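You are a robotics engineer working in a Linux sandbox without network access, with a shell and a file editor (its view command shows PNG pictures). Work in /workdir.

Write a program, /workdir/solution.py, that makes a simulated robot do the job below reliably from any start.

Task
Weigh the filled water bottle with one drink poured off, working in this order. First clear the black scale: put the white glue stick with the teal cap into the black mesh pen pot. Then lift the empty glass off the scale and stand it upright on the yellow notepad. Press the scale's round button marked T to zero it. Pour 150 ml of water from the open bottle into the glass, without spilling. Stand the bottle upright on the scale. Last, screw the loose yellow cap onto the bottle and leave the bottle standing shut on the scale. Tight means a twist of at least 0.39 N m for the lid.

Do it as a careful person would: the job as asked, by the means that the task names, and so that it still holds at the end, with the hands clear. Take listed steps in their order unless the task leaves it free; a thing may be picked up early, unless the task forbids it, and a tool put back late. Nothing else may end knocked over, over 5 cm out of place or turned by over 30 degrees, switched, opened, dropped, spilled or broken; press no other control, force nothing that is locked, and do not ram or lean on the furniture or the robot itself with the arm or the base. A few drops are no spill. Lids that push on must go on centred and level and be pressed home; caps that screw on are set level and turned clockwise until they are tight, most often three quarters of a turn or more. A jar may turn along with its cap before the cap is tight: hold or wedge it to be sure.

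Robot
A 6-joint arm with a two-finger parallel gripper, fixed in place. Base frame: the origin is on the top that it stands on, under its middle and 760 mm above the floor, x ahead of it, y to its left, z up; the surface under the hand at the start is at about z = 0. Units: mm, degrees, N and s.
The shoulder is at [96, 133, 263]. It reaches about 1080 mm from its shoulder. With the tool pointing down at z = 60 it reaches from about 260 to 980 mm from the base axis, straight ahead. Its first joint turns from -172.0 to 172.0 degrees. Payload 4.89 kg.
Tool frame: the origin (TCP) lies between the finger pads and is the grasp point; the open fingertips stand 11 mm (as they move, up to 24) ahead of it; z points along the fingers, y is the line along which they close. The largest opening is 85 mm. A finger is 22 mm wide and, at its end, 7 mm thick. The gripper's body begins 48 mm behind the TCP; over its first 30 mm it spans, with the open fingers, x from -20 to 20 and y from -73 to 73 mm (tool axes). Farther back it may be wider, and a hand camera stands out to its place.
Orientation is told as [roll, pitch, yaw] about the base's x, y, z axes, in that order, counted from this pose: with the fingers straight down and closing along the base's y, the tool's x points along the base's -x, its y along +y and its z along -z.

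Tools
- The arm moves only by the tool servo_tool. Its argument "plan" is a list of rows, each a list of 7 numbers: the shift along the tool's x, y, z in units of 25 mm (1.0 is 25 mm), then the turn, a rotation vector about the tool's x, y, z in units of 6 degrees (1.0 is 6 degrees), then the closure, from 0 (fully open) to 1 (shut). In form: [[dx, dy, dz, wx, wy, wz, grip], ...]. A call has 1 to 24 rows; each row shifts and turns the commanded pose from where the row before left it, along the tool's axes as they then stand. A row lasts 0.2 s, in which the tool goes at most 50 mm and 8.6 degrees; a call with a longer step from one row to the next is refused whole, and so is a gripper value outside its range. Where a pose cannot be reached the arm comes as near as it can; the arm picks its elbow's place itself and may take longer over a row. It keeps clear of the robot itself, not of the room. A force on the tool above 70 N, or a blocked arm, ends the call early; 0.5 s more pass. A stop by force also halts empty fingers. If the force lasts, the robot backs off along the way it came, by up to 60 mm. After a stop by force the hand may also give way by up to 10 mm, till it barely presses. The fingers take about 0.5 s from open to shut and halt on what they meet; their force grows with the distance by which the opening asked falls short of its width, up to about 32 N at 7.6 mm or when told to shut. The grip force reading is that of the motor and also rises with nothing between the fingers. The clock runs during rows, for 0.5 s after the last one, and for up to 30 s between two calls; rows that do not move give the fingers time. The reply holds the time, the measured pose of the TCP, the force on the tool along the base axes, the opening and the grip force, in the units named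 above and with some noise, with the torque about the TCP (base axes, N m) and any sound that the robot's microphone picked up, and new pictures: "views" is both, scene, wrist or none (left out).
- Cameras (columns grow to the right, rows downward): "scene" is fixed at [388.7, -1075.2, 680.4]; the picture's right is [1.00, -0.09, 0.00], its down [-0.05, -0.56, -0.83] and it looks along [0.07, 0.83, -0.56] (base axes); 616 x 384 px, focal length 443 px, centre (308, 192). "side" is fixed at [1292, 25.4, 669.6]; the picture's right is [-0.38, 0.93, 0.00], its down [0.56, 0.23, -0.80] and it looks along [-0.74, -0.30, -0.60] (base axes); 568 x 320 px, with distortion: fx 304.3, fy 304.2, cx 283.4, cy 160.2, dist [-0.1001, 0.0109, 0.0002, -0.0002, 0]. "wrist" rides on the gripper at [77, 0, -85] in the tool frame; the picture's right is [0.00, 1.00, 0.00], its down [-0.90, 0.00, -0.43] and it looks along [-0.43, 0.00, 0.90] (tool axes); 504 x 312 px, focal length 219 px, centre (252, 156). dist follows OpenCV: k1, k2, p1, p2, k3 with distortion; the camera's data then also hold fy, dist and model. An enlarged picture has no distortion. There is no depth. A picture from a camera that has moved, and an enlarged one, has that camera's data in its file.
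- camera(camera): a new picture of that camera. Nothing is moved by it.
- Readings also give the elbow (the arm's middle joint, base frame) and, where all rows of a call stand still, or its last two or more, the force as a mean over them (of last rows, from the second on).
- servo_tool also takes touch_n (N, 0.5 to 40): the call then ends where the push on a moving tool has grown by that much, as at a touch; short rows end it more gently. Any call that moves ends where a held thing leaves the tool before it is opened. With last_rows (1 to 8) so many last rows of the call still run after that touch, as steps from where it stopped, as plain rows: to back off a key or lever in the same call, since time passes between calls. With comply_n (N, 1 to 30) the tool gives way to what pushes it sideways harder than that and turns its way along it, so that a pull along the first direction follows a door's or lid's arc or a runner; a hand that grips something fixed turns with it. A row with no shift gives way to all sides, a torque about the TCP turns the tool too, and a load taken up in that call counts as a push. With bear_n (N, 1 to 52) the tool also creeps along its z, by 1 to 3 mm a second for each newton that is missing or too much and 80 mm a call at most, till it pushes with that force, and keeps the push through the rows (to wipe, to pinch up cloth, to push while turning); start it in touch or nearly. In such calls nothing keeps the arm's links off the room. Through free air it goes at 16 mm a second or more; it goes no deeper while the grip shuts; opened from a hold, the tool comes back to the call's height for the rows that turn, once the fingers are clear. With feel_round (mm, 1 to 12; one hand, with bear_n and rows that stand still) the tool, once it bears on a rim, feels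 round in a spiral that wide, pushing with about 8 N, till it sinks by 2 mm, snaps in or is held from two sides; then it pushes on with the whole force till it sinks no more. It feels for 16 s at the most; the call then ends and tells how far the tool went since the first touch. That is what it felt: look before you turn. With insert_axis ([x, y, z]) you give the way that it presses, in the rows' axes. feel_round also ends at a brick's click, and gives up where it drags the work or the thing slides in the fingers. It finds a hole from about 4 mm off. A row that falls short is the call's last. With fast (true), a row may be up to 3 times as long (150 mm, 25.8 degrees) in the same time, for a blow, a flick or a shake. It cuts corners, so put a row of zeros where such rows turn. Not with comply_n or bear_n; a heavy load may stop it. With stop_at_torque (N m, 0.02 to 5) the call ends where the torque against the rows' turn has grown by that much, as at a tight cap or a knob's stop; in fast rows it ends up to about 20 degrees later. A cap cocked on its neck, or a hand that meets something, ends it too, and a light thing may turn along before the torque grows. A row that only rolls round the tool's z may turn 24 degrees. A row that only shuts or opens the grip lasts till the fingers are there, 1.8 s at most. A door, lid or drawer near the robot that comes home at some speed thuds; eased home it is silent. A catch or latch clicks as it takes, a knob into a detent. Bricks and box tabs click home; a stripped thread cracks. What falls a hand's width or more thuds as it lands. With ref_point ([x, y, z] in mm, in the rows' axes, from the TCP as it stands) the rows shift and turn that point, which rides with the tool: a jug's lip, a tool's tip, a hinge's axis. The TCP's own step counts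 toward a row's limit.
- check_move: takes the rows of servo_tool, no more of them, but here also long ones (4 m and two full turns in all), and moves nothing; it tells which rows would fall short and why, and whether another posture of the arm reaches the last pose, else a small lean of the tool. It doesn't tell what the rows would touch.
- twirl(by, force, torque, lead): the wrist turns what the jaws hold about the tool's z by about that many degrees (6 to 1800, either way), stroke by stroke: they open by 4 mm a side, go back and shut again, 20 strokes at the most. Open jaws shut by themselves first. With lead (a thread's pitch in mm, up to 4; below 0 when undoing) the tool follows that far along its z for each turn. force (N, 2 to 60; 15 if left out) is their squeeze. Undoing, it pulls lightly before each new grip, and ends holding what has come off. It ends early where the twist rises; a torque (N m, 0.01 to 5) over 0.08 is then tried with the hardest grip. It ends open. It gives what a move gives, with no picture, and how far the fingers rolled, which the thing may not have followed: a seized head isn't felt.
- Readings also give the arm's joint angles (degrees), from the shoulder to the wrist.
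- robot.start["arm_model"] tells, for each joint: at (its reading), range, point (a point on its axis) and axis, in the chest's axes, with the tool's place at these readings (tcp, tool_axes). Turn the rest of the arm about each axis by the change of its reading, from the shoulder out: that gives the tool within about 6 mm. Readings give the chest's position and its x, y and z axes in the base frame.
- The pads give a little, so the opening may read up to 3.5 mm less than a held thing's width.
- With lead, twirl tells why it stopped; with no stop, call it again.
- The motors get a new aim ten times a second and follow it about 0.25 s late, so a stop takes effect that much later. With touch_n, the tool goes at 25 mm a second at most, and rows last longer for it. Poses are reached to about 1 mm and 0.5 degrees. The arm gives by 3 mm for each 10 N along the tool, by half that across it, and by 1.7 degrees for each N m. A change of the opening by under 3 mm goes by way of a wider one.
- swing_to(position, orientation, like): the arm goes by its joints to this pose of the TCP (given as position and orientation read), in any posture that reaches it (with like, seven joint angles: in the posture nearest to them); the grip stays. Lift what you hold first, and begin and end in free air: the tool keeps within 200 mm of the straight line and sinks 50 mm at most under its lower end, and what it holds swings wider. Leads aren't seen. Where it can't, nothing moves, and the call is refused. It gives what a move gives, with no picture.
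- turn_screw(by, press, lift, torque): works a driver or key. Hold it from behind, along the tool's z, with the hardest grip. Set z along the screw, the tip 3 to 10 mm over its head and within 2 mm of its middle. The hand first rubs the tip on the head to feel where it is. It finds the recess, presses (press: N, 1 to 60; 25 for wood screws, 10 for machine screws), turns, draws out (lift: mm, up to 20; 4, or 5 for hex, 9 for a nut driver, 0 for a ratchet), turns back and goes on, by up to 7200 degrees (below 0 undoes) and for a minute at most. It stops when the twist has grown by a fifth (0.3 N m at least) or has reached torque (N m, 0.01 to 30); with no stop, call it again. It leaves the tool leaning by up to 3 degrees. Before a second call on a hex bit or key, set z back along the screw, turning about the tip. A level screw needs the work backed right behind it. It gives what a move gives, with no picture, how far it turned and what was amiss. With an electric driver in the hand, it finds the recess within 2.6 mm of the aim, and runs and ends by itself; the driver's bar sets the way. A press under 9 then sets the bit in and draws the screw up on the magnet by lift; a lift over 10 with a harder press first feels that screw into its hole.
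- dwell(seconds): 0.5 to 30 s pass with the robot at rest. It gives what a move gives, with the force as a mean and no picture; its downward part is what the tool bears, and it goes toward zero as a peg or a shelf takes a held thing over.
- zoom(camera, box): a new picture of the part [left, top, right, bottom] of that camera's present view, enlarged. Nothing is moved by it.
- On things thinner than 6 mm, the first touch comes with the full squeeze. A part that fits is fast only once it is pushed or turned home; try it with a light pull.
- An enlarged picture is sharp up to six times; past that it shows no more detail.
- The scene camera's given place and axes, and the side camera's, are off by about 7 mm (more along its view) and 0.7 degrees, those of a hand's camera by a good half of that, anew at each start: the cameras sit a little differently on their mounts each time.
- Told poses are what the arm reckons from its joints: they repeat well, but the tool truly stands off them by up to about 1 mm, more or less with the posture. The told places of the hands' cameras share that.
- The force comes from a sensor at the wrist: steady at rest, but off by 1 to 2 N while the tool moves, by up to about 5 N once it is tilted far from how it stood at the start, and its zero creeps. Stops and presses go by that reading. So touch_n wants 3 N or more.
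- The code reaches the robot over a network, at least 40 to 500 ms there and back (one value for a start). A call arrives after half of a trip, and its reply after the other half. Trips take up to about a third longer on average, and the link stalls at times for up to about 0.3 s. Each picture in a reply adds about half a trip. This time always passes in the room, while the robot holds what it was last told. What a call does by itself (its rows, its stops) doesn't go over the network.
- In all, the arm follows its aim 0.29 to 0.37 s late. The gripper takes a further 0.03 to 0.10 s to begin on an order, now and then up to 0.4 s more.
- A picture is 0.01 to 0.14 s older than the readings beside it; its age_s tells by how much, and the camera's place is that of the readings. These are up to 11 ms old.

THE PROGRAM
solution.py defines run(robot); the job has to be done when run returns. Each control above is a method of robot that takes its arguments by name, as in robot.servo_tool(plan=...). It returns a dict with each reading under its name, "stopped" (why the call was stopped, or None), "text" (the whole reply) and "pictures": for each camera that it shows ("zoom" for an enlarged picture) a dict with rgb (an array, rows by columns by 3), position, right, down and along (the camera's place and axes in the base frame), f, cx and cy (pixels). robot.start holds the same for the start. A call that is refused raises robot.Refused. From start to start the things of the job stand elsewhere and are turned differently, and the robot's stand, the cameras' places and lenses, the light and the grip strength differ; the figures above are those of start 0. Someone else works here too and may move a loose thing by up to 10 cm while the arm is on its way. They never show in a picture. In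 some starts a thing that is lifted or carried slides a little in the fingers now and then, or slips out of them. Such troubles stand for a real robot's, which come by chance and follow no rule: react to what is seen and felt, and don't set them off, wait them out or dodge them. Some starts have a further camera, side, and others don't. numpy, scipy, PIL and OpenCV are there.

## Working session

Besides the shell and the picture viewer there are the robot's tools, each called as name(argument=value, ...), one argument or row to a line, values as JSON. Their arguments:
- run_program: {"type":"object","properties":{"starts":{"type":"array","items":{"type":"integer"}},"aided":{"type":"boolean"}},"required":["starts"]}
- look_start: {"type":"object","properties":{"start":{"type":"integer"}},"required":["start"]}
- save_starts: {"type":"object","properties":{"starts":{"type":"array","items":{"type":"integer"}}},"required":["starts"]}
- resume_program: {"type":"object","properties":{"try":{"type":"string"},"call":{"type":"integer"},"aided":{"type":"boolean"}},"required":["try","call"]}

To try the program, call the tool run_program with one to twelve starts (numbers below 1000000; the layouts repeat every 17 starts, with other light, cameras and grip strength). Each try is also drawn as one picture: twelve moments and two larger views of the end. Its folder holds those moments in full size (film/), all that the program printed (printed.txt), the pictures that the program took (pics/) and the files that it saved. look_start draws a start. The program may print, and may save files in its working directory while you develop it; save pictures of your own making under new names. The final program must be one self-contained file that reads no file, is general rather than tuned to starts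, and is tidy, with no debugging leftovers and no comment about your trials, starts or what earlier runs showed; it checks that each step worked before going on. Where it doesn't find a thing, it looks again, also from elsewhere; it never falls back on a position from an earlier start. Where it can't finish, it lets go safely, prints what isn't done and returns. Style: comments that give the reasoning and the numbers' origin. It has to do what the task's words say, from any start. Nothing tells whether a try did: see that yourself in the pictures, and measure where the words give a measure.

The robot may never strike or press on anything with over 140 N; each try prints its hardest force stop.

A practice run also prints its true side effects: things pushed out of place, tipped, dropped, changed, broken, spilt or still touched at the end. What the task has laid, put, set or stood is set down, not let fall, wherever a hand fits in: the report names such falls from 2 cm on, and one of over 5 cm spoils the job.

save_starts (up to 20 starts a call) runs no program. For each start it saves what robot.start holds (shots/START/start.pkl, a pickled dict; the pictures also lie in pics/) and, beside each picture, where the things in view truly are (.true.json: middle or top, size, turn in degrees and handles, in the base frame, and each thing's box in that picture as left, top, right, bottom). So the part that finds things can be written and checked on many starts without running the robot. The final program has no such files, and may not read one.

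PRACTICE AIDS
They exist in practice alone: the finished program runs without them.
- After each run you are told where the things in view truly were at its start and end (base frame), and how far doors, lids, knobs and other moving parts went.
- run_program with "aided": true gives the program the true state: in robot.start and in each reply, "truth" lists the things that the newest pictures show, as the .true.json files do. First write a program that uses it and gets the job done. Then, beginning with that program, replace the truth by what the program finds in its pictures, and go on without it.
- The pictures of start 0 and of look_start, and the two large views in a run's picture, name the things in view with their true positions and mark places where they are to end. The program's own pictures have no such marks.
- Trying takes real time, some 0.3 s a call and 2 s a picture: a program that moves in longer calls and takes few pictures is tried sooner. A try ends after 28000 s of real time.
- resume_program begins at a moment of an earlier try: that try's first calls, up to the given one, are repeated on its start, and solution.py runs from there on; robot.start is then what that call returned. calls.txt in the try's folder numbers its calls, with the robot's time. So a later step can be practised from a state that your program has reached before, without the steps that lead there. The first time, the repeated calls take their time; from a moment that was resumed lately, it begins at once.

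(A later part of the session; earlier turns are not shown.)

View /workdir/v/m.png

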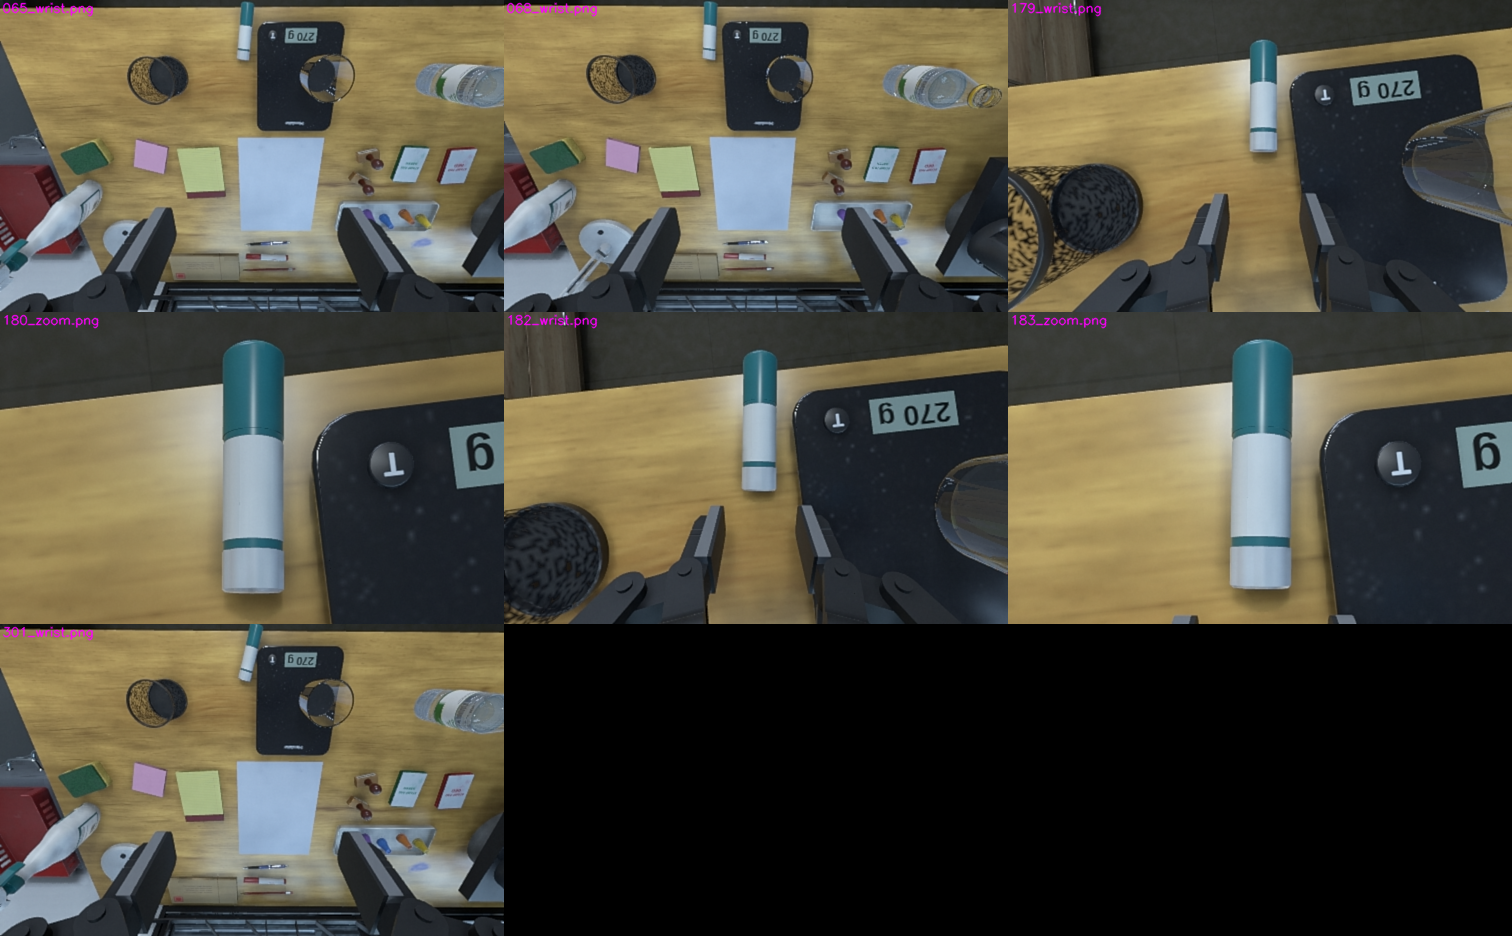

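```bash
cd /workdir/dev; ls; wc -l src/*.py; cat build.sh
```

```text
a.out
b.out
base0.py
build.sh
cfg_.py
data.py
devlog.py
disp.py
e1.py
e2.py
e3.py
e4.py
e5.py
e6.py
e7.py
e8.py
e_1.py
e_10.py
e_11.py
e_12.py
e_13.py
e_14.py
e_15.py
e_16.py
e_2.py
e_3.py
e_4.py
e_5.py
e_6.py
e_7.py
e_8.py
e_9.py
ed.py
exp_head.py
eye_truth.py
favg.pkl
final_a.py
hooks.py
inj.py
lint.py
mkresume.py
offl.py
p1.py
pourlib.py
r_.py
refcal.pkl
refcal.py
s1.py
s10.py
s11.py
s12.py
s13.py
s14.py
s15.py
s16.py
s17.py
s18.py
s2.py
s20.py
s21.py
s22.py
s23.py
s3.py
s4.py
s5.py
s6.py
s7.py
s8.py
s9.py
slides.py
src
src_old3
src_old4
src_old5
src_old6
src_old7
summ.py
t1.py
t10.py
t11.py
t12.py
t13.py
t14.py
t15.py
t16.py
t17.py
t18.py
t19.py
t2.py
t20.py
t21.py
t22.py
t23.py
t24.py
t25.py
t26.py
t27.py
t28.py
t29.py
t3.py
t30.py
t31.py
t4.new
t4.new2
t4.new3
t4.new4
t4.new5
t4.out
t4.py
t5.py
t6.py
t7.py
t8.new
t8.py
t9.py
tr.py
tri.py
tw.py
v1.py
v2.py
v3.py
v4.py
v5.py
v6.py
vz.py
w1.py
w10.py
w2.py
w3.py
w4.py
w5.py
w6.py
w7.py
w8.py
w9.py
x1.py
x2.py
x3.py
x4.py
x5.py
x6.py
x7.py
x8.py
x9.py
   92 src/10_geometry.py
   34 src/15_things.py
  115 src/20_kin.py
   84 src/25_room.py
  214 src/27_paths.py
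  238 src/28_ways.py
  110 src/30_arm.py
   96 src/40_views.py
  247 src/42_shapes.py
   64 src/44_stereo.py
  231 src/46_eye.py
  221 src/50_porter.py
  239 src/60_job.py
 1985 total
#!/bin/bash
# usage: build.sh dev|final [extra hook files]
cd /workdir/dev
if [ "$1" = final ]; then cat src/*.py > ../solution.py
else shift; cat src/*.py hooks.py "$@" > ../solution.py; fi
python3 -m py_compile ../solution.py && wc -l ../solution.py; rm -rf ../__pycache__
```

```bash
cd /workdir/dev; cat src/10_geometry.py src/15_things.py src/20_kin.py src/25_room.py
```

```text
"""Clear and zero a scale, pour 150 ml from a bottle, stand it on the scale and screw it shut.

Things are found by laying their known shapes over pictures of the wrist camera. Each carry is
planned as a whole against a ball model of the arm, each target is looked at again just before it
is touched, and each load is set down by feel. After a slip or a miss the hand is freed, the desk
is searched afresh and the step is begun again. Units are mm, degrees, N and s, in the base frame.
"""

import contextlib
import itertools
import math
from collections import namedtuple

import cv2
import numpy as np
from scipy.spatial import cKDTree
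from scipy.spatial.transform import Rotation

UP = np.array([0.0, 0.0, 1.0])
CUBE = np.array(list(itertools.product((-1.0, 1.0), repeat=3)))
FINGERS_DOWN = np.diag([-1.0, 1.0, -1.0])  # tool axes at roll = pitch = yaw = 0


class Trouble(Exception):
    """A step could not be done; the text says why."""


# --------------------------------------------------------------------------
# Geometry. A pose is (position, axes); a path is (positions, axes) as arrays.
# --------------------------------------------------------------------------

def turn(axis, degrees):
    axis = np.asarray(axis, float)
    return Rotation.from_rotvec(axis / np.linalg.norm(axis) * math.radians(degrees)).as_matrix()


def heading(degrees):
    return np.array([math.cos(math.radians(degrees)), math.sin(math.radians(degrees)), 0.0])


def bearing(vector):
    return math.degrees(math.atan2(vector[1], vector[0]))


def wrap(degrees):
    return (degrees + 180.0) % 360.0 - 180.0


def at_height(point, z):
    return np.array([point[0], point[1], z], float)


def apart(a, b):
    """Horizontal distance."""
    return math.hypot(a[0] - b[0], a[1] - b[1])


def tool_axes(azimuth, lean, camera_on_top=False):
    """Fingers leaning `lean` degrees from straight down towards `azimuth`, closing level."""
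    axes = turn(UP, azimuth) @ turn([0, 1, 0], -lean) @ FINGERS_DOWN
    return axes @ turn(UP, 180) if camera_on_top else axes


def straight(start, end, step=12.0):
    """Path along a straight line, turning the short way, sampled every `step` mm or 3 degrees."""
    spin = Rotation.from_matrix(start[1].T @ end[1]).as_rotvec()
    count = max(np.linalg.norm(end[0] - start[0]) / step, np.degrees(np.linalg.norm(spin)) / 3)
    share = np.linspace(0, 1, int(count) + 2)[:, None]
    return (start[0] + share * (end[0] - start[0]),
            start[1] @ Rotation.from_rotvec(share * spin).as_matrix())


def chain(*paths):
    return np.concatenate([p[0] for p in paths]), np.concatenate([p[1] for p in paths])


def through(*poses):
    return chain(*[straight(a, b) for a, b in zip(poses, poses[1:])])


def backwards(path):
    return path[0][::-1], path[1][::-1]


def pose_of(path, index):
    return path[0][index], path[1][index]


def shifted(pose, by):
    return pose[0] + by, pose[1]


# --------------------------------------------------------------------------
# The things of the job: their make, in mm. Where they are comes from pictures alone.
# Each is given by its foot: the point under its middle, on whatever it rests on.
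# --------------------------------------------------------------------------

STICK_RADIUS, STICK_HEIGHT, STICK_CAP = 12.4, 97.0, 40.0
POT_RADIUS, POT_HEIGHT, POT_FLOOR = 40.0, 98.0, 4.0
GLASS_RADIUS, GLASS_HEIGHT, GLASS_TAPER = 39.0, 92.0, 2.7  # the last in degrees
GLASS_FLOOR, GLASS_BORE = 14.4, 3.8  # the second in ml for each mm of water
PAD_SIZE, PAD_HEIGHT = (105.0, 127.0), 8.0  # its yellow sheet, without the binding
SCALE_SIZE, SCALE_HEIGHT = (167.0, 216.0), 18.0  # its top, inside the rounded edge
# Places on the scale, from its middle: to the right and away from someone who reads it.
PAN, BUTTON, DISPLAY = (0.0, 18.0), (55.0, -86.0), (0.0, -86.0)
DISPLAY_SIZE, BUTTON_HEIGHT = (61.0, 25.0), 21.0
CAP_RADIUS, CAP_HEIGHT = 16.0, 13.0
BOTTLE_HEIGHT, LIP_RADIUS = 213.0, 13.0
COLLAR_RADIUS, COLLAR_HEIGHT = 15.5, 199.6  # the yellow ring under the thread
CAP_TOP = BOTTLE_HEIGHT + 4.3  # over the bottle's foot, once the cap is screwed down
BOTTLE_OUTLINE = np.array([(0, 32), (140, 32), (190, 16.5), (202, 16.5), (203, 14), (213, 14)])

# Upright cylinders (radius, height) that enclose each thing, for the collision tests.
BULK = {"stick": [(13, STICK_HEIGHT)], "pot": [(41, POT_HEIGHT + 4)], "cap": [(17, CAP_HEIGHT)],
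        "glass": [(41, GLASS_HEIGHT)], "bottle": [(33, 165), (22, 190), (18, BOTTLE_HEIGHT + 4)]}
# Mean radius and length of the things that may be taken up again after a fall.
SIZES = {"stick": (STICK_RADIUS, STICK_HEIGHT), "glass": (37.5, GLASS_HEIGHT),
         "cap": (CAP_RADIUS, CAP_HEIGHT)}


def middle_height(name, tilt):
    """A thing's tilt is 0 when it stands, 90 when it lies and 180 when it is upside down."""
    radius, length = SIZES[name]
    return radius if tilt == 90 else length / 2


# --------------------------------------------------------------------------
# The arm's kinematics and shape. Lengths are those of robot.start["arm_model"].
# Joints: base, shoulder, elbow, wrist 1, wrist 2, wrist 3, in degrees as read.
# --------------------------------------------------------------------------

SHOULDER = np.array([60.0, 0.0, 263.0])  # where the first two axes cross
UPPER_ARM, FOREARM, WRIST_SIDE, WRIST_LINK, HAND = 425.0, 392.0, 134.0, 100.0, 242.0
# The model's ranges, a few degrees short of each end, and short of the stretched elbow.
JOINT_LOW = np.array([-165.0, -90.0, 10.0, -60.0, -165.0, -171.0])
JOINT_HIGH = np.array([165.0, 107.0, 158.0, 268.0, 165.0, 171.0])
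WRIST_LOCK = 0.25  # sine of wrist 2 below which wrists 1 and 3 line up and would spin


def arm_frames(joints):
    """Points and directions of the links for an array of joint sets."""
    q1, q2, q3, q4, q5, q6 = np.radians(np.atleast_2d(joints)).T[:, :, None]
    out = np.hstack([np.cos(q1), np.sin(q1), 0 * q1])
    left = np.cross(UP, out)

    def in_plane(angle):
        return out * np.sin(angle) + UP * np.cos(angle)

    elbow = SHOULDER + UPPER_ARM * in_plane(q2)
    wrist1 = elbow + FOREARM * in_plane(q2 + q3)
    link = in_plane(q2 + q3 - q4 + np.pi / 2)
    z = in_plane(q2 + q3 - q4 + np.pi) * np.sin(q5) + left * np.cos(q5)
    x = -link * np.cos(q6) - np.cross(z, link) * np.sin(q6)
    tcp = wrist1 + WRIST_SIDE * left + WRIST_LINK * link + HAND * z
    return dict(left=left, elbow=elbow, wrist1=wrist1, link=link, tcp=tcp,
                axes=np.stack([x, np.cross(z, x), z], axis=2))


def solve_joints(path, flipped):
    """Joint sets (elbow up) along a path, or None if the arm cannot follow it smoothly.

    With the wrist as at the start the arm reaches farthest with the fingers down. Flipped,
    wrist 1 is above the hand, so the hand can lie level close to the desk.
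    """
    tcp, axes = np.reshape(path[0], (-1, 3)), np.reshape(path[1], (-1, 3, 3))
    x, z = axes[:, :, 0], axes[:, :, 2]
    centre = tcp - HAND * z - SHOULDER
    radius = np.hypot(centre[:, 0], centre[:, 1])
    if radius.min() < WRIST_SIDE + 40:
        return None
    q1 = np.arctan2(centre[:, 1], centre[:, 0]) - np.arcsin(WRIST_SIDE / radius)
    out = np.stack([np.cos(q1), np.sin(q1), 0 * q1], axis=1)
    sign = -1.0 if flipped else 1.0
    q5 = sign * np.arccos(np.clip(np.sum(z * np.cross(UP, out), axis=1), -1, 1))
    pitch = np.arctan2(-sign * z[:, 2], sign * np.sum(z * out, axis=1))
    link = out * np.sin(pitch)[:, None] + UP * np.cos(pitch)[:, None]
    wrist1 = centre - WRIST_LINK * link
    ahead, high = np.sum(wrist1 * out, axis=1), wrist1[:, 2]
    bend = (ahead ** 2 + high ** 2 - UPPER_ARM ** 2 - FOREARM ** 2) / (2 * UPPER_ARM * FOREARM)
    if np.abs(bend).max() > 1 or np.abs(np.sin(q5)).min() < WRIST_LOCK:
        return None
    q3 = np.arccos(bend)
    q2 = np.arctan2(ahead, high) - np.arctan2(FOREARM * np.sin(q3), UPPER_ARM + FOREARM * bend)
    q6 = np.arctan2(-np.sum(x * np.cross(z, link), axis=1), -np.sum(x * link, axis=1))
    joints = np.degrees(np.stack([q1, q2, q3, q2 + q3 + np.pi / 2 - pitch, q5, q6], axis=1))
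    joints[:, 3] = (joints[:, 3] + 76) % 360 - 76  # the gap in its range lies at -76
    jumps = len(joints) > 1 and np.abs(np.diff(joints, axis=0)).max() > 25
    return None if jumps or (joints < JOINT_LOW).any() or (joints > JOINT_HIGH).any() else joints


def fingertip(opening):
    """How far the tips stand ahead of the TCP: they swing on 57 mm links, from 11 to 24 mm."""
    return math.sqrt(57.0 ** 2 - (opening / 2 - 6) ** 2) - 33.3


# Where each part begins in the row of balls that arm_balls gives.
AT_ELBOW, AT_WRIST_1, AT_WRIST_2, AT_CAMERA, AT_GRIPPER, AT_FINGERS = 4, 14, 18, 25, 27, 32
# Parts that can meet, and the gap between their balls at which the robot stops for itself. The
# camera may come nearer, since its ball and the wrist's are both some 15 mm too large.
OWN_PARTS = [(np.s_[:AT_ELBOW], np.s_[AT_WRIST_2:], 15),
             (np.s_[AT_ELBOW:AT_WRIST_1], np.s_[AT_GRIPPER:], 12),
             (np.s_[AT_WRIST_1:AT_WRIST_2], np.s_[AT_GRIPPER:], 5),
             (np.s_[AT_ELBOW:AT_WRIST_2], np.s_[AT_CAMERA:AT_GRIPPER], -33)]


def hand_balls(opening):
    """Balls (x, y, z, radius; tool axes) round the last link, the camera and the gripper."""
    tip, half = fingertip(opening), opening / 2
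    balls = [(0, 0, z, 43) for z in (-268, -236, -204, -172)]
    balls += [(83, 0, -95, 21), (55, 0, -108, 13), (0, 0, -140, 43), (0, 0, -108, 43),
              (0, 0, -70, 25), (-42, 0, -100, 20), (-42, 0, -122, 20)]
    for side in (-1, 1):
        balls += [(5, side * (half + 3), tip - 6, 7), (-5, side * (half + 3), tip - 6, 7),
                  (0, side * (half + 5), tip - 20, 12), (0, side * (half + 8), tip - 38, 15),
                  (0, side * (half / 2 + 31), tip - 60, 20), (0, side * 50, -72, 24)]
    return np.array(balls, float)


def arm_balls(joints, carried):
    """Centres (set, ball, 3) and radii of the arm's links and of balls that ride on the tool."""
    f = arm_frames(joints)
    side = f["wrist1"] + WRIST_SIDE * f["left"]
    links = [(SHOULDER + (f["elbow"] - SHOULDER) * s + 138 * f["left"], radius)
             for s, radius in ((0, 72), (0.25, 64), (0.5, 64), (0.75, 64))]
    links += [(f["elbow"] + s * f["left"], 72) for s in (0, 70, 140)]
    links += [(f["elbow"] + (f["wrist1"] - f["elbow"]) * s, 54) for s in np.arange(1, 8) / 8]
    links += [(f["elbow"] + (f["wrist1"] - f["elbow"]) * 1.04, 58)]
    links += [(f["wrist1"] + s * f["left"], 52) for s in (-20, 30, 80)]
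    links += [(side + s * f["link"], 50) for s in (-20, 20, 60)]
    riding = f["tcp"][:, None] + np.einsum("nij,mj->nmi", f["axes"], carried[:, :3])
    return (np.concatenate([np.stack([c for c, _ in links], axis=1), riding], axis=1),
            np.concatenate([[r for _, r in links], carried[:, 3]]))


def own_gap(centres, radii):
    """How far the arm is from stopping for itself, for each set of balls."""
    return np.min([(np.linalg.norm(centres[:, a, None] - centres[:, None, b], axis=-1)
                    - radii[a, None] - radii[b]).min(axis=(1, 2)) - stop
                   for a, b, stop in OWN_PARTS], axis=0)


class Room:
    """Where things stand, and how closely a planned path passes them."""

    # The robot's own column and the mast on its stand, as (x, y, radius, top), and the stand.
    FIXED = [(60, 0, 85, 330), (-81, -160, 45, 1500)]
    STAND_MIDDLE, STAND_HALF = np.array([15.0, -22.0, 50.0]), np.array([150.0, 170.0, 50.0])
    WINDOW = 250.0  # y of the window's grille, which the elbow nears when the arm folds back

    def __init__(self):
        self.feet = {}       # thing -> its foot
        self.turns = {}      # thing -> bearing of its shorter side, or of its top if it lies
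        self.tilts = {}      # thing -> its tilt
        self.upset = set()   # things that may have fallen over
        self.spares = []     # places on the desk at which a thing can be taken up anew
        self.clutter = None  # search tree of points on everything else that stands up

    def on_scale(self, place, height):
        yaw = self.turns["scale"]
        return (at_height(self.feet["scale"], height)
                + place[0] * heading(yaw) + place[1] * heading(yaw + 90))

    def cap_on_bottle(self):
        return self.feet["cap"][2] > BOTTLE_HEIGHT - CAP_HEIGHT

    def within(self, name, size, places):
        """Whether (x, y) places lie on the scale or the pad, given its size."""
        yaw = self.turns[name]
        local = (places - self.feet[name][:2]) @ turn(UP, yaw)[:2, :2]
        return (np.abs(local) <= np.divide(size, 2)).all(axis=-1)

    def ground(self, name, places, tilt):
        """The height at which a thing would rest at (x, y) places; NaN where another stands."""
        heights = np.zeros(len(places))
        if name in BULK:
            for base, size, height in (("scale", SCALE_SIZE, SCALE_HEIGHT),
                                       ("pad", PAD_SIZE, PAD_HEIGHT)):
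                if base in self.feet:
                    heights[self.within(base, size, places)] = height
        if name == "glass":  # their rims and walls look like its own
            for other in {"pot", "bottle"} & set(self.feet):
                heights[np.linalg.norm(places - self.feet[other][:2], axis=1) < 55] = np.nan
        if name == "cap" and "bottle" in self.feet:
            bottle = self.feet["bottle"]
            heights[np.linalg.norm(places - bottle[:2], axis=1) < 25] = (
                np.nan if tilt else bottle[2] + CAP_TOP - CAP_HEIGHT)
        return heights

    def gaps(self, centres, radii, ignore):
        """Distance of each ball from the nearest obstacle above the desk."""
        box = np.abs(centres - self.STAND_MIDDLE) - self.STAND_HALF
        gap = np.linalg.norm(np.maximum(box, 0), axis=-1) + np.minimum(box.max(axis=-1), 0)
        gap = np.minimum(gap, self.WINDOW - centres[..., 1])
        standing = [(foot[0], foot[1], radius, foot[2] + height)
                    for name, foot in self.feet.items() if name not in ignore
                    for radius, height in BULK.get(name, ())]
        for x, y, radius, top in standing + self.FIXED:
            side = np.hypot(centres[..., 0] - x, centres[..., 1] - y) - radius
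            over = centres[..., 2] - top
            gap = np.minimum(gap, np.hypot(np.maximum(side, 0), np.maximum(over, 0))
                             + np.minimum(np.maximum(side, over), 0))
        if self.clutter is not None:
            gap = np.minimum(gap, self.clutter.query(centres, distance_upper_bound=115)[0])
        return gap - radii

    def clearance(self, path, flipped, opening, load=(), ignore=()):
        """Least gap at each pose of a path in mm; minus infinity if the arm cannot follow it.

        `load` holds balls round a carried thing. Only the links and the gripper's body are
        tested against the desk itself, since fingers and load are meant to go down to it.
        """
        joints = solve_joints(path, flipped)
        if joints is None:
            return np.array([-math.inf])
        carried = np.vstack([hand_balls(opening), np.reshape(load, (-1, 4))])
        centres, radii = arm_balls(joints, carried)
        gaps = np.min([self.gaps(centres[:, AT_ELBOW:], radii[AT_ELBOW:], ignore).min(axis=1),
                       (centres[:, :AT_FINGERS, 2] - radii[:AT_FINGERS]).min(axis=1),
                       3 * own_gap(centres, radii)], axis=0)  # known far better than the room
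        if "scale" in self.feet:  # beside it, the fingertips would catch on its edge
            caught = self.within("scale", np.add(SCALE_SIZE, 18), centres[..., :2])
            gaps[(caught & (centres[..., 2] < SCALE_HEIGHT)).any(axis=1)] = -1
        return gaps
```

```bash
cd /workdir/dev; cat src/27_paths.py src/28_ways.py
```

```text
# --------------------------------------------------------------------------
# Planning
# --------------------------------------------------------------------------

AMPLE = 35.0  # a gap in mm beyond which more room is worth nothing
TIGHT = 3.0   # the least gap that is driven at all; the balls are already generous

# How an upright thing is held: the tool's lean, the distance from the thing's top down to the
# grasp, how far that lies ahead of the TCP, a price in mm of clearance for awkward holds, the
# tool's roll and the wrist's posture. With an `end` of 180, a lying thing's foot counts as its top.
Hold = namedtuple("Hold", "lean depth ahead price camera_on_top flipped end",
                  defaults=(0, 0, 0, 0, False, False, 0))
# One stop of the hand: it looks from the first pose of the path `inward`, works at its last
# pose and leaves by `outward`. `key` tells the same visit again once the target is seen better.
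# A load that is put down only to be taken up anew is left as `rest`: (foot, bearing, tilt).
Visit = namedtuple("Visit", "inward outward key rest", defaults=(None,))
# A kind of stop at the thing `target`. ways(room, hold, azimuth) lists its visits from one side;
# `opening` is the widest that the fingers are there.
Stage = namedtuple("Stage", "target ways opening")
# A thing to be carried: its holds, load(hold) giving balls round it, the width at which the
# fingers meet it, and its stages, of which the first takes it up.
Errand = namedtuple("Errand", "name holds load width stages")


def joint_path(start, end):
    frames = arm_frames(np.linspace(start, end, int(np.abs(end - start).max() / 2) + 2))
    return frames["tcp"], frames["axes"]


def level_path(start, end, long_way):
    """Path that turns the tool about the vertical only, the wrist circling the robot's column."""
    ends = np.array([p - HAND * axes[:, 2] - SHOULDER for p, axes in (start, end)])
    swing = wrap(bearing(ends[1]) - bearing(ends[0]))
    spin = wrap(bearing((end[1] @ start[1].T)[:, 0]) - swing)
    spin += swing - (math.copysign(360, spin) if long_way else 0)
    share = np.linspace(0, 1, int(max(np.linalg.norm(ends[1] - ends[0]) / 12, abs(spin) / 2)) + 2)
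    radius = np.interp(share, [0, 1], np.hypot(ends[:, 0], ends[:, 1]))
    angle = np.radians(bearing(ends[0]) + swing * share)
    centre = np.stack([radius * np.cos(angle), radius * np.sin(angle),
                       np.interp(share, [0, 1], ends[:, 2])], axis=1)
    axes = Rotation.from_rotvec(np.outer(share * spin, UP), degrees=True).as_matrix() @ start[1]
    return centre + SHOULDER + HAND * axes[:, :, 2], axes


def bowed(path, by):
    """The path with its middle pushed aside, away from the desk's edge on the robot's right."""
    aside = heading(bearing(path[0][-1] - path[0][0]) + 90)
    bow = math.copysign(by, aside[1]) * np.sin(np.linspace(0, math.pi, len(path[0])))
    return path[0] + np.outer(bow, aside), path[1]


def best_route(room, start, end, flipped, opening, load=(), ignore=()):
    """The best of a few up, across and down routes: (clearance, path).

    A load stays upright, and goes round things rather than over them so that it cannot fall far.
    An empty hand, or one that has to turn its load over, prefers to pass above the bottle's height.
    """
    best, best_merit = (-math.inf, None), -math.inf
    level = len(load) > 0 and start[1][2] @ end[1][2] > 0.95
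    for height in (0, 150, 200, 260, 320, 380, 440, 520) if level else (290, 380, 460, 540, 0):
        a, b = [(at_height(p, max(p[2], height)), axes) for p, axes in (start, end)]
        if level:
            crossings = [level_path(a, b, long_way) for long_way in (False, True)]
            crossings += [bowed(crossings[0], by) for by in (60, 120) if height == 0]
        else:
            joints = [solve_joints(pose, flipped) for pose in (a, b)]
            if joints[0] is None or joints[1] is None:
                continue
            crossings = [joint_path(joints[0][0], joints[1][0])]
        for crossing in crossings:
            path = chain(straight(start, a), crossing, straight(b, end))
            gaps = np.minimum(room.clearance(path, flipped, opening, load, ignore), AMPLE)
            # All routes share their ends, which may be the tightest places; so the mean counts too.
            merit = gaps.min() + gaps.mean()
            if merit > best_merit + 3:  # a later route has to be worth it
                best, best_merit = (gaps.min(), path), merit
            if best[0] >= AMPLE:
                return best
    return best


def visit_clearance(room, errand, stage, hold, visit):
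    """The stage's own target and the carried thing are no obstacles: the visit is made for them."""
    ignore = (errand.name, stage.target)
    load = () if stage.target == errand.name else errand.load(hold)
    gap = room.clearance(visit.inward, hold.flipped, stage.opening, load, ignore).min()
    if gap < TIGHT:
        return gap
    return min(gap, room.clearance(visit.outward, hold.flipped, stage.opening, (), ignore).min())


def clear_visits(room, errand, stage, hold):
    """The ways to make one stop, from all round: [(score, joints at work, visit)]."""
    found = []
    for azimuth in range(-180, 180, 10):
        for visit in stage.ways(room, hold, azimuth):
            joints = solve_joints(visit.inward, hold.flipped)
            gap = -math.inf if joints is None else visit_clearance(room, errand, stage, hold, visit)
            if gap > TIGHT:
                # Among clear ways prefer a square wrist, far from its lock and its ends.
                strain = 3 * abs(math.cos(math.radians(joints[-1, 4]))) + abs(joints[-1, 5]) / 90
                found.append((min(gap, AMPLE) - strain, joints[0], visit))
    return found


def rated(combination):
    """Visits in a row: (their worst score, a factor for the way between them, the visits).

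    Turning the load needlessly takes time; half a turn of any joint costs 15 % of the score.
    """
    scores, joints, visits = zip(*combination)
    turning = np.abs(np.diff(joints, axis=0)).max(axis=1).sum()
    return 0.9 * min(scores) + 0.1 * sum(scores) / len(scores), 1 - turning / 1200, list(visits)


def plan_errand(room, errand, holds, first=0, start=None):
    """Choose a hold and a visit for each stage so that the worst gap is as wide as it can be.

    With the thing in the hand, it begins at stage `first` and pose `start`.
    Returns (errand, hold, visits), or None if there is no clear way.
    """
    best_score, best = -math.inf, None
    for hold in sorted(holds, key=lambda h: h.price):
        if best_score >= AMPLE - 6 - hold.price:
            break
        options, legs = [], {}
        for stage in errand.stages[first:]:
            options.append(clear_visits(room, errand, stage, hold) if all(options) else [])
        ranked = sorted(map(rated, itertools.product(*options)), key=lambda r: -r[0] * r[1])
        for score, factor, visits in ranked[:60]:
            for index, visit in enumerate(visits):
                leave = pose_of(visits[index - 1].outward, -1) if index else start
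                if leave is not None and score * factor - hold.price > best_score + 1:
                    leg = (index, visits[index - 1].key if index else None, visit.key)
                    if leg not in legs:
                        legs[leg] = best_route(room, leave, pose_of(visit.inward, 0), hold.flipped,
                                               errand.width, errand.load(hold), (errand.name,))[0]
                    score = min(score, legs[leg] if legs[leg] > TIGHT else -math.inf)
            if score * factor - hold.price > best_score + 1:
                best_score, best = score * factor - hold.price, (errand, hold, visits)
    return best


def hold_axes(hold, azimuth):
    return tool_axes(azimuth, hold.lean, hold.camera_on_top)


def grasp_at(top, hold, azimuth):
    """The tool's pose on an upright thing whose top is at `top`."""
    axes = hold_axes(hold, azimuth)
    return top - hold.depth * UP - hold.ahead * axes[:, 2], axes


def upright_load(hold, balls):
    """Balls round an upright thing, given as (depth below its top, radius), in tool axes."""
    position, axes = grasp_at(0, hold, 0)
    return np.array([[*(axes.T @ (-depth * UP - position)), radius] for depth, radius in balls])


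def backed_off(pose, by):
    """The pose drawn back along the fingers, which keeps what was between them in view."""
    return shifted(pose, -by * pose[1][:, 2])


def tumbled(pose, about, azimuth):
    """The pose turned about a point by the quarter turn that lays an upright thing to `azimuth`."""
    quarter = turn(heading(azimuth + 90), 90)
    return about + quarter @ (pose[0] - about), quarter @ pose[1]


def can_reach(room, name, grasp, opening):
    """Whether a thing that is put down for this grasp can be taken up again with room to spare."""
    path = through(backed_off(grasp, 100), grasp, shifted(grasp, (SIZES[name][1] + 50) * UP))
    return room.clearance(path, False, opening, (), (name,)).min() > 2 * TIGHT


def lying_grasp(name, foot, top_bearing, hold):
    """A lying thing is held as if it stood, so that it can be set down upright."""
    radius, length = SIZES[name]
    middle, azimuth = foot + radius * UP, top_bearing + hold.end
    return tumbled(grasp_at(middle + length / 2 * UP, hold, azimuth), middle, azimuth)


def lying_errands(standing, holds, opening):
    """Errands for a thing that has fallen over: straight to its place, or else onto the pad.

    The first needs a grasp near one end, which may be out of reach or blocked. For the second
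    any grasp will do, and it lays the thing so that the first can be done from there.
    """
    name, length = standing.name, SIZES[standing.name][1]

    def take(lift):
        def ways(room, hold, key):
            if key == 0:
                grasp = lying_grasp(name, room.feet[name], room.turns[name], hold)
                yield Visit(straight(backed_off(grasp, 85), grasp),
                            straight(grasp, shifted(grasp, lift * UP)), key)
        return Stage(name, ways, opening)

    def lay(room, hold, azimuth):
        foot = at_height(room.feet["pad"], PAD_HEIGHT)
        if can_reach(room, name, lying_grasp(name, foot, azimuth, holds[0]), opening):
            down = lying_grasp(name, foot, azimuth, hold)
            yield Visit(straight(shifted(down, 45 * UP), down),
                        straight(down, backed_off(down, 70)), azimuth, (foot, azimuth, 90))

    across = [holds[0]._replace(lean=lean, depth=share * length, price=(90 - lean) / 6,
                                camera_on_top=on_top, end=end)
              for lean in (90, 70, 50) for share in (0.5, 0.3, 0.7)
              for on_top in (False, True) for end in (0, 180)]
    return [standing._replace(holds=holds, stages=[take(length + 50), standing.stages[1]]),
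            standing._replace(holds=across, stages=[take(45), Stage("pad", lay, opening)])]


# ---- the glue stick ----

# A far pot is reached only with a leaning hand. The more it leans, the nearer to its top the
# stick must be held, or the fingers would meet the pot's rim before the stick is down.
STICK_GRASPS = ((0, 10), (15, 10), (30, 10), (45, 4), (55, 2), (63, 2))
# The fingertips stand 23 mm ahead of the TCP here. They pass a standing stick's axis by 12 mm,
# a lying one's by 3 mm, which keeps their corners off the desk.
STICK_HOLDS = [Hold(lean, depth, 11.5, lean / 6 + (2 if on_top == (lean < 40) else 0), on_top)
               for lean, depth in STICK_GRASPS for on_top in (False, True)]
LYING_STICK_HOLDS = [  # it may go in either way up, but is better seen with its cap on top
    Hold(lean, depth, 20.0, abs(lean - 45) / 6 + 4 * on_top + end / 30, on_top, end=end)
    for lean, depth in STICK_GRASPS[2:] for on_top in (False, True) for end in (0, 180)]


def stick_load(hold):
    return upright_load(hold, [(depth, 15) for depth in (12, 36, 60, 84)])


def take_stick(room, hold, azimuth):
    grasp = grasp_at(room.feet["stick"] + STICK_HEIGHT * UP, hold, azimuth)
    look = backed_off(grasp, 80 / math.cos(math.radians(hold.lean)) ** 0.5)
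    yield Visit(straight(look, grasp), straight(grasp, shifted(grasp, 35 * UP)), azimuth)


def put_stick(room, hold, azimuth):
    # With a far pot, 8 mm off its middle towards the robot gains reach and still fits.
    nearer = 8 * heading(azimuth) if hold.lean > 40 else 0
    down = grasp_at(room.feet["pot"] + (POT_FLOOR + STICK_HEIGHT) * UP - nearer, hold, azimuth)
    over = shifted(down, (POT_HEIGHT + 35) * UP)
    # From straight above, a leaning hand would have the pot outside its camera's view.
    look = shifted(over, -130 * math.tan(math.radians(min(hold.lean, 55))) * heading(azimuth))
    yield Visit(through(look, over, down), straight(down, shifted(down, 70 * UP)), azimuth)


STICK = Errand("stick", STICK_HOLDS, stick_load, 2 * STICK_RADIUS,
               [Stage("stick", take_stick, 52.0), Stage("pot", put_stick, 36.0)])

# ---- the glass ----

GLASS_HOLDS = [Hold(lean, 14.0, price=lean / 6) for lean in (0, 15, 28, 40)]
LYING_GLASS_HOLDS = [Hold(lean, 14.0, price=4 * on_top, camera_on_top=on_top)
                     for lean in (30, 45, 60) for on_top in (False, True)]


def glass_load(hold):
    return upright_load(hold, [(20, 44), (60, 44)])


def take_glass(room, hold, azimuth):
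    # It is carried just over the scale's height, so low that it would stay upright if it slipped.
    grasp, lifted = [grasp_at(at_height(room.feet["glass"], foot + GLASS_HEIGHT), hold, azimuth)
                     for foot in (room.feet["glass"][2], SCALE_HEIGHT + 15)]
    yield Visit(straight(backed_off(grasp, 85), grasp), straight(grasp, lifted), azimuth)


def put_glass(room, hold, azimuth):
    down = grasp_at(room.feet["pad"] + (PAD_HEIGHT + GLASS_HEIGHT) * UP, hold, azimuth)
    over = shifted(down, 32 * UP)
    # A leaning hand has its camera low down, from where the pad would be seen edge on.
    look = shifted(over, math.tan(math.radians(hold.lean)) * (60 * UP - 100 * heading(azimuth)))
    yield Visit(through(look, over, down), straight(down, backed_off(down, 85)), azimuth)


GLASS = Errand("glass", GLASS_HOLDS, glass_load, 2 * GLASS_RADIUS,
               [Stage("glass", take_glass, 85.0), Stage("pad", put_glass, 85.0)])

# ---- the scale's button ----


def press_button(room, hold, azimuth):
    touch = (room.on_scale(BUTTON, BUTTON_HEIGHT + fingertip(0)), hold_axes(hold, azimuth))
    over = shifted(touch, 90 * UP)
    yield Visit(straight(over, touch), straight(touch, over), azimuth)


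TARE = Errand("scale", [Hold()], lambda hold: (), 0.0, [Stage("scale", press_button, 0.0)])

# ---- the bottle ----

# Held from the side on its label, a little above its centre of mass. A hand that dips by 10 to
# 20 degrees keeps the wrist over the things on the desk; with more, the palm would touch.
BOTTLE_HOLDS = [Hold(lean, 95.0, 0, price + (0 if flipped else 2), True, flipped)
                for lean, price in ((70, 0), (80, 3)) for flipped in (True, False)]
# Tipped to POUR_TILT degrees, the bottle has lost DRINK of its 400 ml. The stream dies away
# slowly, so tipping it a second time gives DRIBBLE ml more, and FLOW ml for each further degree.
POUR_TILT, STEEPEST_POUR = 85.3, 89.0
DRINK, DRIBBLE, FLOW = 150.0, 7.0, 20.0
BOTTLE_LIFT = 70.0  # it still clears the scale after sliding down to its neck


def bottle_load(hold):
    return upright_load(hold, [(13, 18), (41, 25), (73, 34), (113, 34), (153, 34), (188, 36)])


def beside_bottle(foot, hold, azimuth):
    """Paths to the grasp of a standing bottle: the empty hand's, and down with the bottle."""
    grasp = grasp_at(foot + BOTTLE_HEIGHT * UP, hold, azimuth)
    before = shifted(backed_off(grasp, 85), 20 * UP)
    return (through(shifted(before, 110 * UP), before, grasp),
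            straight(shifted(grasp, BOTTLE_LIFT * UP), grasp))


def take_bottle(room, hold, azimuth):
    empty, loaded = beside_bottle(room.feet["bottle"], hold, azimuth)
    yield Visit(empty, backwards(loaded), azimuth)


def put_bottle(room, hold, azimuth):
    empty, loaded = beside_bottle(room.on_scale(PAN, SCALE_HEIGHT), hold, azimuth)
    yield Visit(loaded, backwards(empty), azimuth)


def put_bottle_aside(room, hold, azimuth):
    for index, place in enumerate(room.spares):
        if apart(place, room.feet["bottle"]) > 40:
            empty, loaded = beside_bottle(place, hold, azimuth)
            yield Visit(loaded, backwards(empty), (azimuth, index), (place, 0, 0))


def pour_path(glass, toward, axes, lip, tilts):
    """Poses that tip the bottle towards `toward`, its lip as low over the glass as is safe.

    `lip` is the way from the TCP to the middle of the mouth while the bottle is upright. The
    lip ends 12 mm short of the glass's middle, since the stream leaps forward. The bottle's
    outline stays 14 mm from the rim and 45 mm over the desk, and it starts beside the glass.
    """
    ahead, tilts = heading(toward), np.asarray(tilts, float)
    sin, cos = np.sin(np.radians(tilts))[:, None], np.cos(np.radians(tilts))[:, None]
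    short = 12 + 70 * np.clip(1 - tilts[:, None] / 65, 0, 1) ** 1.5
    height = np.linspace(0, BOTTLE_HEIGHT, 72)
    along, out = height - BOTTLE_HEIGHT, np.interp(height, *BOTTLE_OUTLINE.T) - LIP_RADIUS
    outside = np.maximum(short - along * sin - out * cos - GLASS_RADIUS, 0)
    floor = np.where(outside < 14, glass[2] + GLASS_HEIGHT
                     + np.sqrt(np.maximum(14 ** 2 - outside ** 2, 0)), 45.0)
    lowest = (floor - along * cos + out * sin).max(axis=1)
    edge = at_height(glass, 0) - short * ahead + np.outer(lowest, UP)
    tipped = Rotation.from_rotvec(np.outer(tilts, np.cross(UP, ahead)), degrees=True).as_matrix()
    return edge - tipped @ (lip + LIP_RADIUS * ahead), tipped @ axes


def tilt_range(start, end):
    return np.linspace(start, end, int(abs(end - start) / 2.5) + 2)


def pour_out(room, hold, azimuth):
    # Tipping to either side puts one finger under the bottle, so it cannot pivot in the grip.
    for side in (-90, 90):
        path = pour_path(room.feet["glass"], azimuth + side, hold_axes(hold, azimuth),
                         hold.depth * UP, tilt_range(0, STEEPEST_POUR))
        beside = pose_of(path, 0)
        # From `beside`, or with a flatter hand, a finger hides the glass.
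        look = (beside[0] + 20 * UP - 90 * heading(azimuth) - 35 * heading(azimuth + side),
                tool_axes(azimuth, min(hold.lean, 70), hold.camera_on_top))
        yield Visit(chain(straight(look, beside), path), straight(beside, look), (azimuth, side))


BOTTLE = Errand("bottle", BOTTLE_HOLDS, bottle_load, 60.0, [
    Stage("bottle", take_bottle, 85.0), Stage("glass", pour_out, 60.0),
    Stage("scale", put_bottle, 85.0)])
BOTTLE_ASIDE = BOTTLE._replace(
    stages=[BOTTLE.stages[0], Stage("spare place", put_bottle_aside, 85.0)])

# ---- the cap ----

CAP_GRIP = 25.5  # the TCP's height over the cap's foot: the fingertips end 3 mm above that foot
CAP_SEAT = BOTTLE_HEIGHT - 6.3  # where the cap's foot rests on the thread before it is turned
CAP_ROOM = 320.0  # degrees of wrist 3 kept free; the thread takes about three quarters of a turn


def cap_load(hold):
    return np.array([[0, 0, CAP_GRIP - CAP_HEIGHT / 2, CAP_RADIUS + 1]])


def take_cap(room, hold, azimuth):
    grasp = (room.feet["cap"] + CAP_GRIP * UP, hold_axes(hold, azimuth))
    yield Visit(straight(shifted(grasp, 110 * UP), grasp),
                straight(grasp, shifted(grasp, 40 * UP)), azimuth)


def put_cap(room, hold, azimuth):
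    seat = (room.feet["bottle"] + (CAP_SEAT + CAP_GRIP) * UP, hold_axes(hold, azimuth))
    joints = solve_joints(seat, False)
    if joints is not None and joints[0, 5] + CAP_ROOM < JOINT_HIGH[5]:
        over = shifted(seat, 70 * UP)
        yield Visit(straight(over, seat), straight(seat, over), azimuth)


def slanted_grasp(foot, tilt, hold, azimuth):
    """A grasp of the cap that leaves it a quarter turn's room: (the cap's middle, the pose).

    The cap sits near a corner of the pads, the one that is lowest while the cap lies flat. The
    fingertips then stay 2 mm off the desk both before and after the turn.
    """
    middle, axes = foot + middle_height("cap", tilt) * UP, hold_axes(hold, azimuth)
    return middle, (middle + axes @ [-6.4 if tilt == 90 else 6.4, 0, -hold.ahead], axes)


def take_fallen_cap(room, hold, azimuth):
    tilt = room.tilts["cap"]
    if tilt != 90 or azimuth == 0:  # on its edge, only its closed side leads straight to upright
        _, grasp = slanted_grasp(room.feet["cap"], tilt, hold,
                                 room.turns["cap"] + 180 - hold.end if tilt == 90 else azimuth)
        yield Visit(straight(backed_off(grasp, 100), grasp),
                    straight(grasp, backed_off(grasp, 55)), azimuth)


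def put_fallen_cap(room, hold, azimuth):
    """Down on a spare place, after a quarter turn towards upright if it needs one."""
    tilt = room.tilts["cap"]
    after = {0: 0, 90: hold.end, 180: 90}[tilt]
    for index, place in enumerate(room.spares):
        if after and not can_reach(room, "cap", slanted_grasp(place, after, hold, azimuth)[1], 46):
            continue
        middle, down = slanted_grasp(place, tilt, hold, azimuth)
        before = shifted(down, 40 * UP)
        rise = middle_height("cap", after) - middle_height("cap", tilt)
        down = shifted(tumbled(down, middle, azimuth), rise * UP) if tilt else down
        yield Visit(through(before, shifted(down, 40 * UP), down),
                    straight(down, backed_off(down, 70)), (azimuth, index),
                    (place, azimuth + 180, after))


CAP = Errand("cap", [Hold()], cap_load, 2 * CAP_RADIUS,
             [Stage("cap", take_cap, 52.0), Stage("bottle", put_cap, 52.0)])
FALLEN_CAP = CAP._replace(
    holds=[Hold(45, 0, 20.4, end / 6, camera_on_top=True, end=end) for end in (0, 180)],
    stages=[Stage("cap", take_fallen_cap, 46.0), Stage("spare place", put_fallen_cap, 42.0)])

# For each thing the errands to try, in this order, while it stands and once it has fallen over.
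# The bottle may be so near the robot that no grasp there will also do for pouring, and an upright
# cap too close to the bottle for a hand straight above it.
ERRANDS = {"stick": ([STICK], lying_errands(STICK, LYING_STICK_HOLDS, 40.0)),
           "glass": ([GLASS], lying_errands(GLASS, LYING_GLASS_HOLDS, 85.0)),
           "scale": ([TARE], []),
           "bottle": ([BOTTLE, BOTTLE_ASIDE], []),
           "cap": ([CAP, FALLEN_CAP], [FALLEN_CAP])}
```

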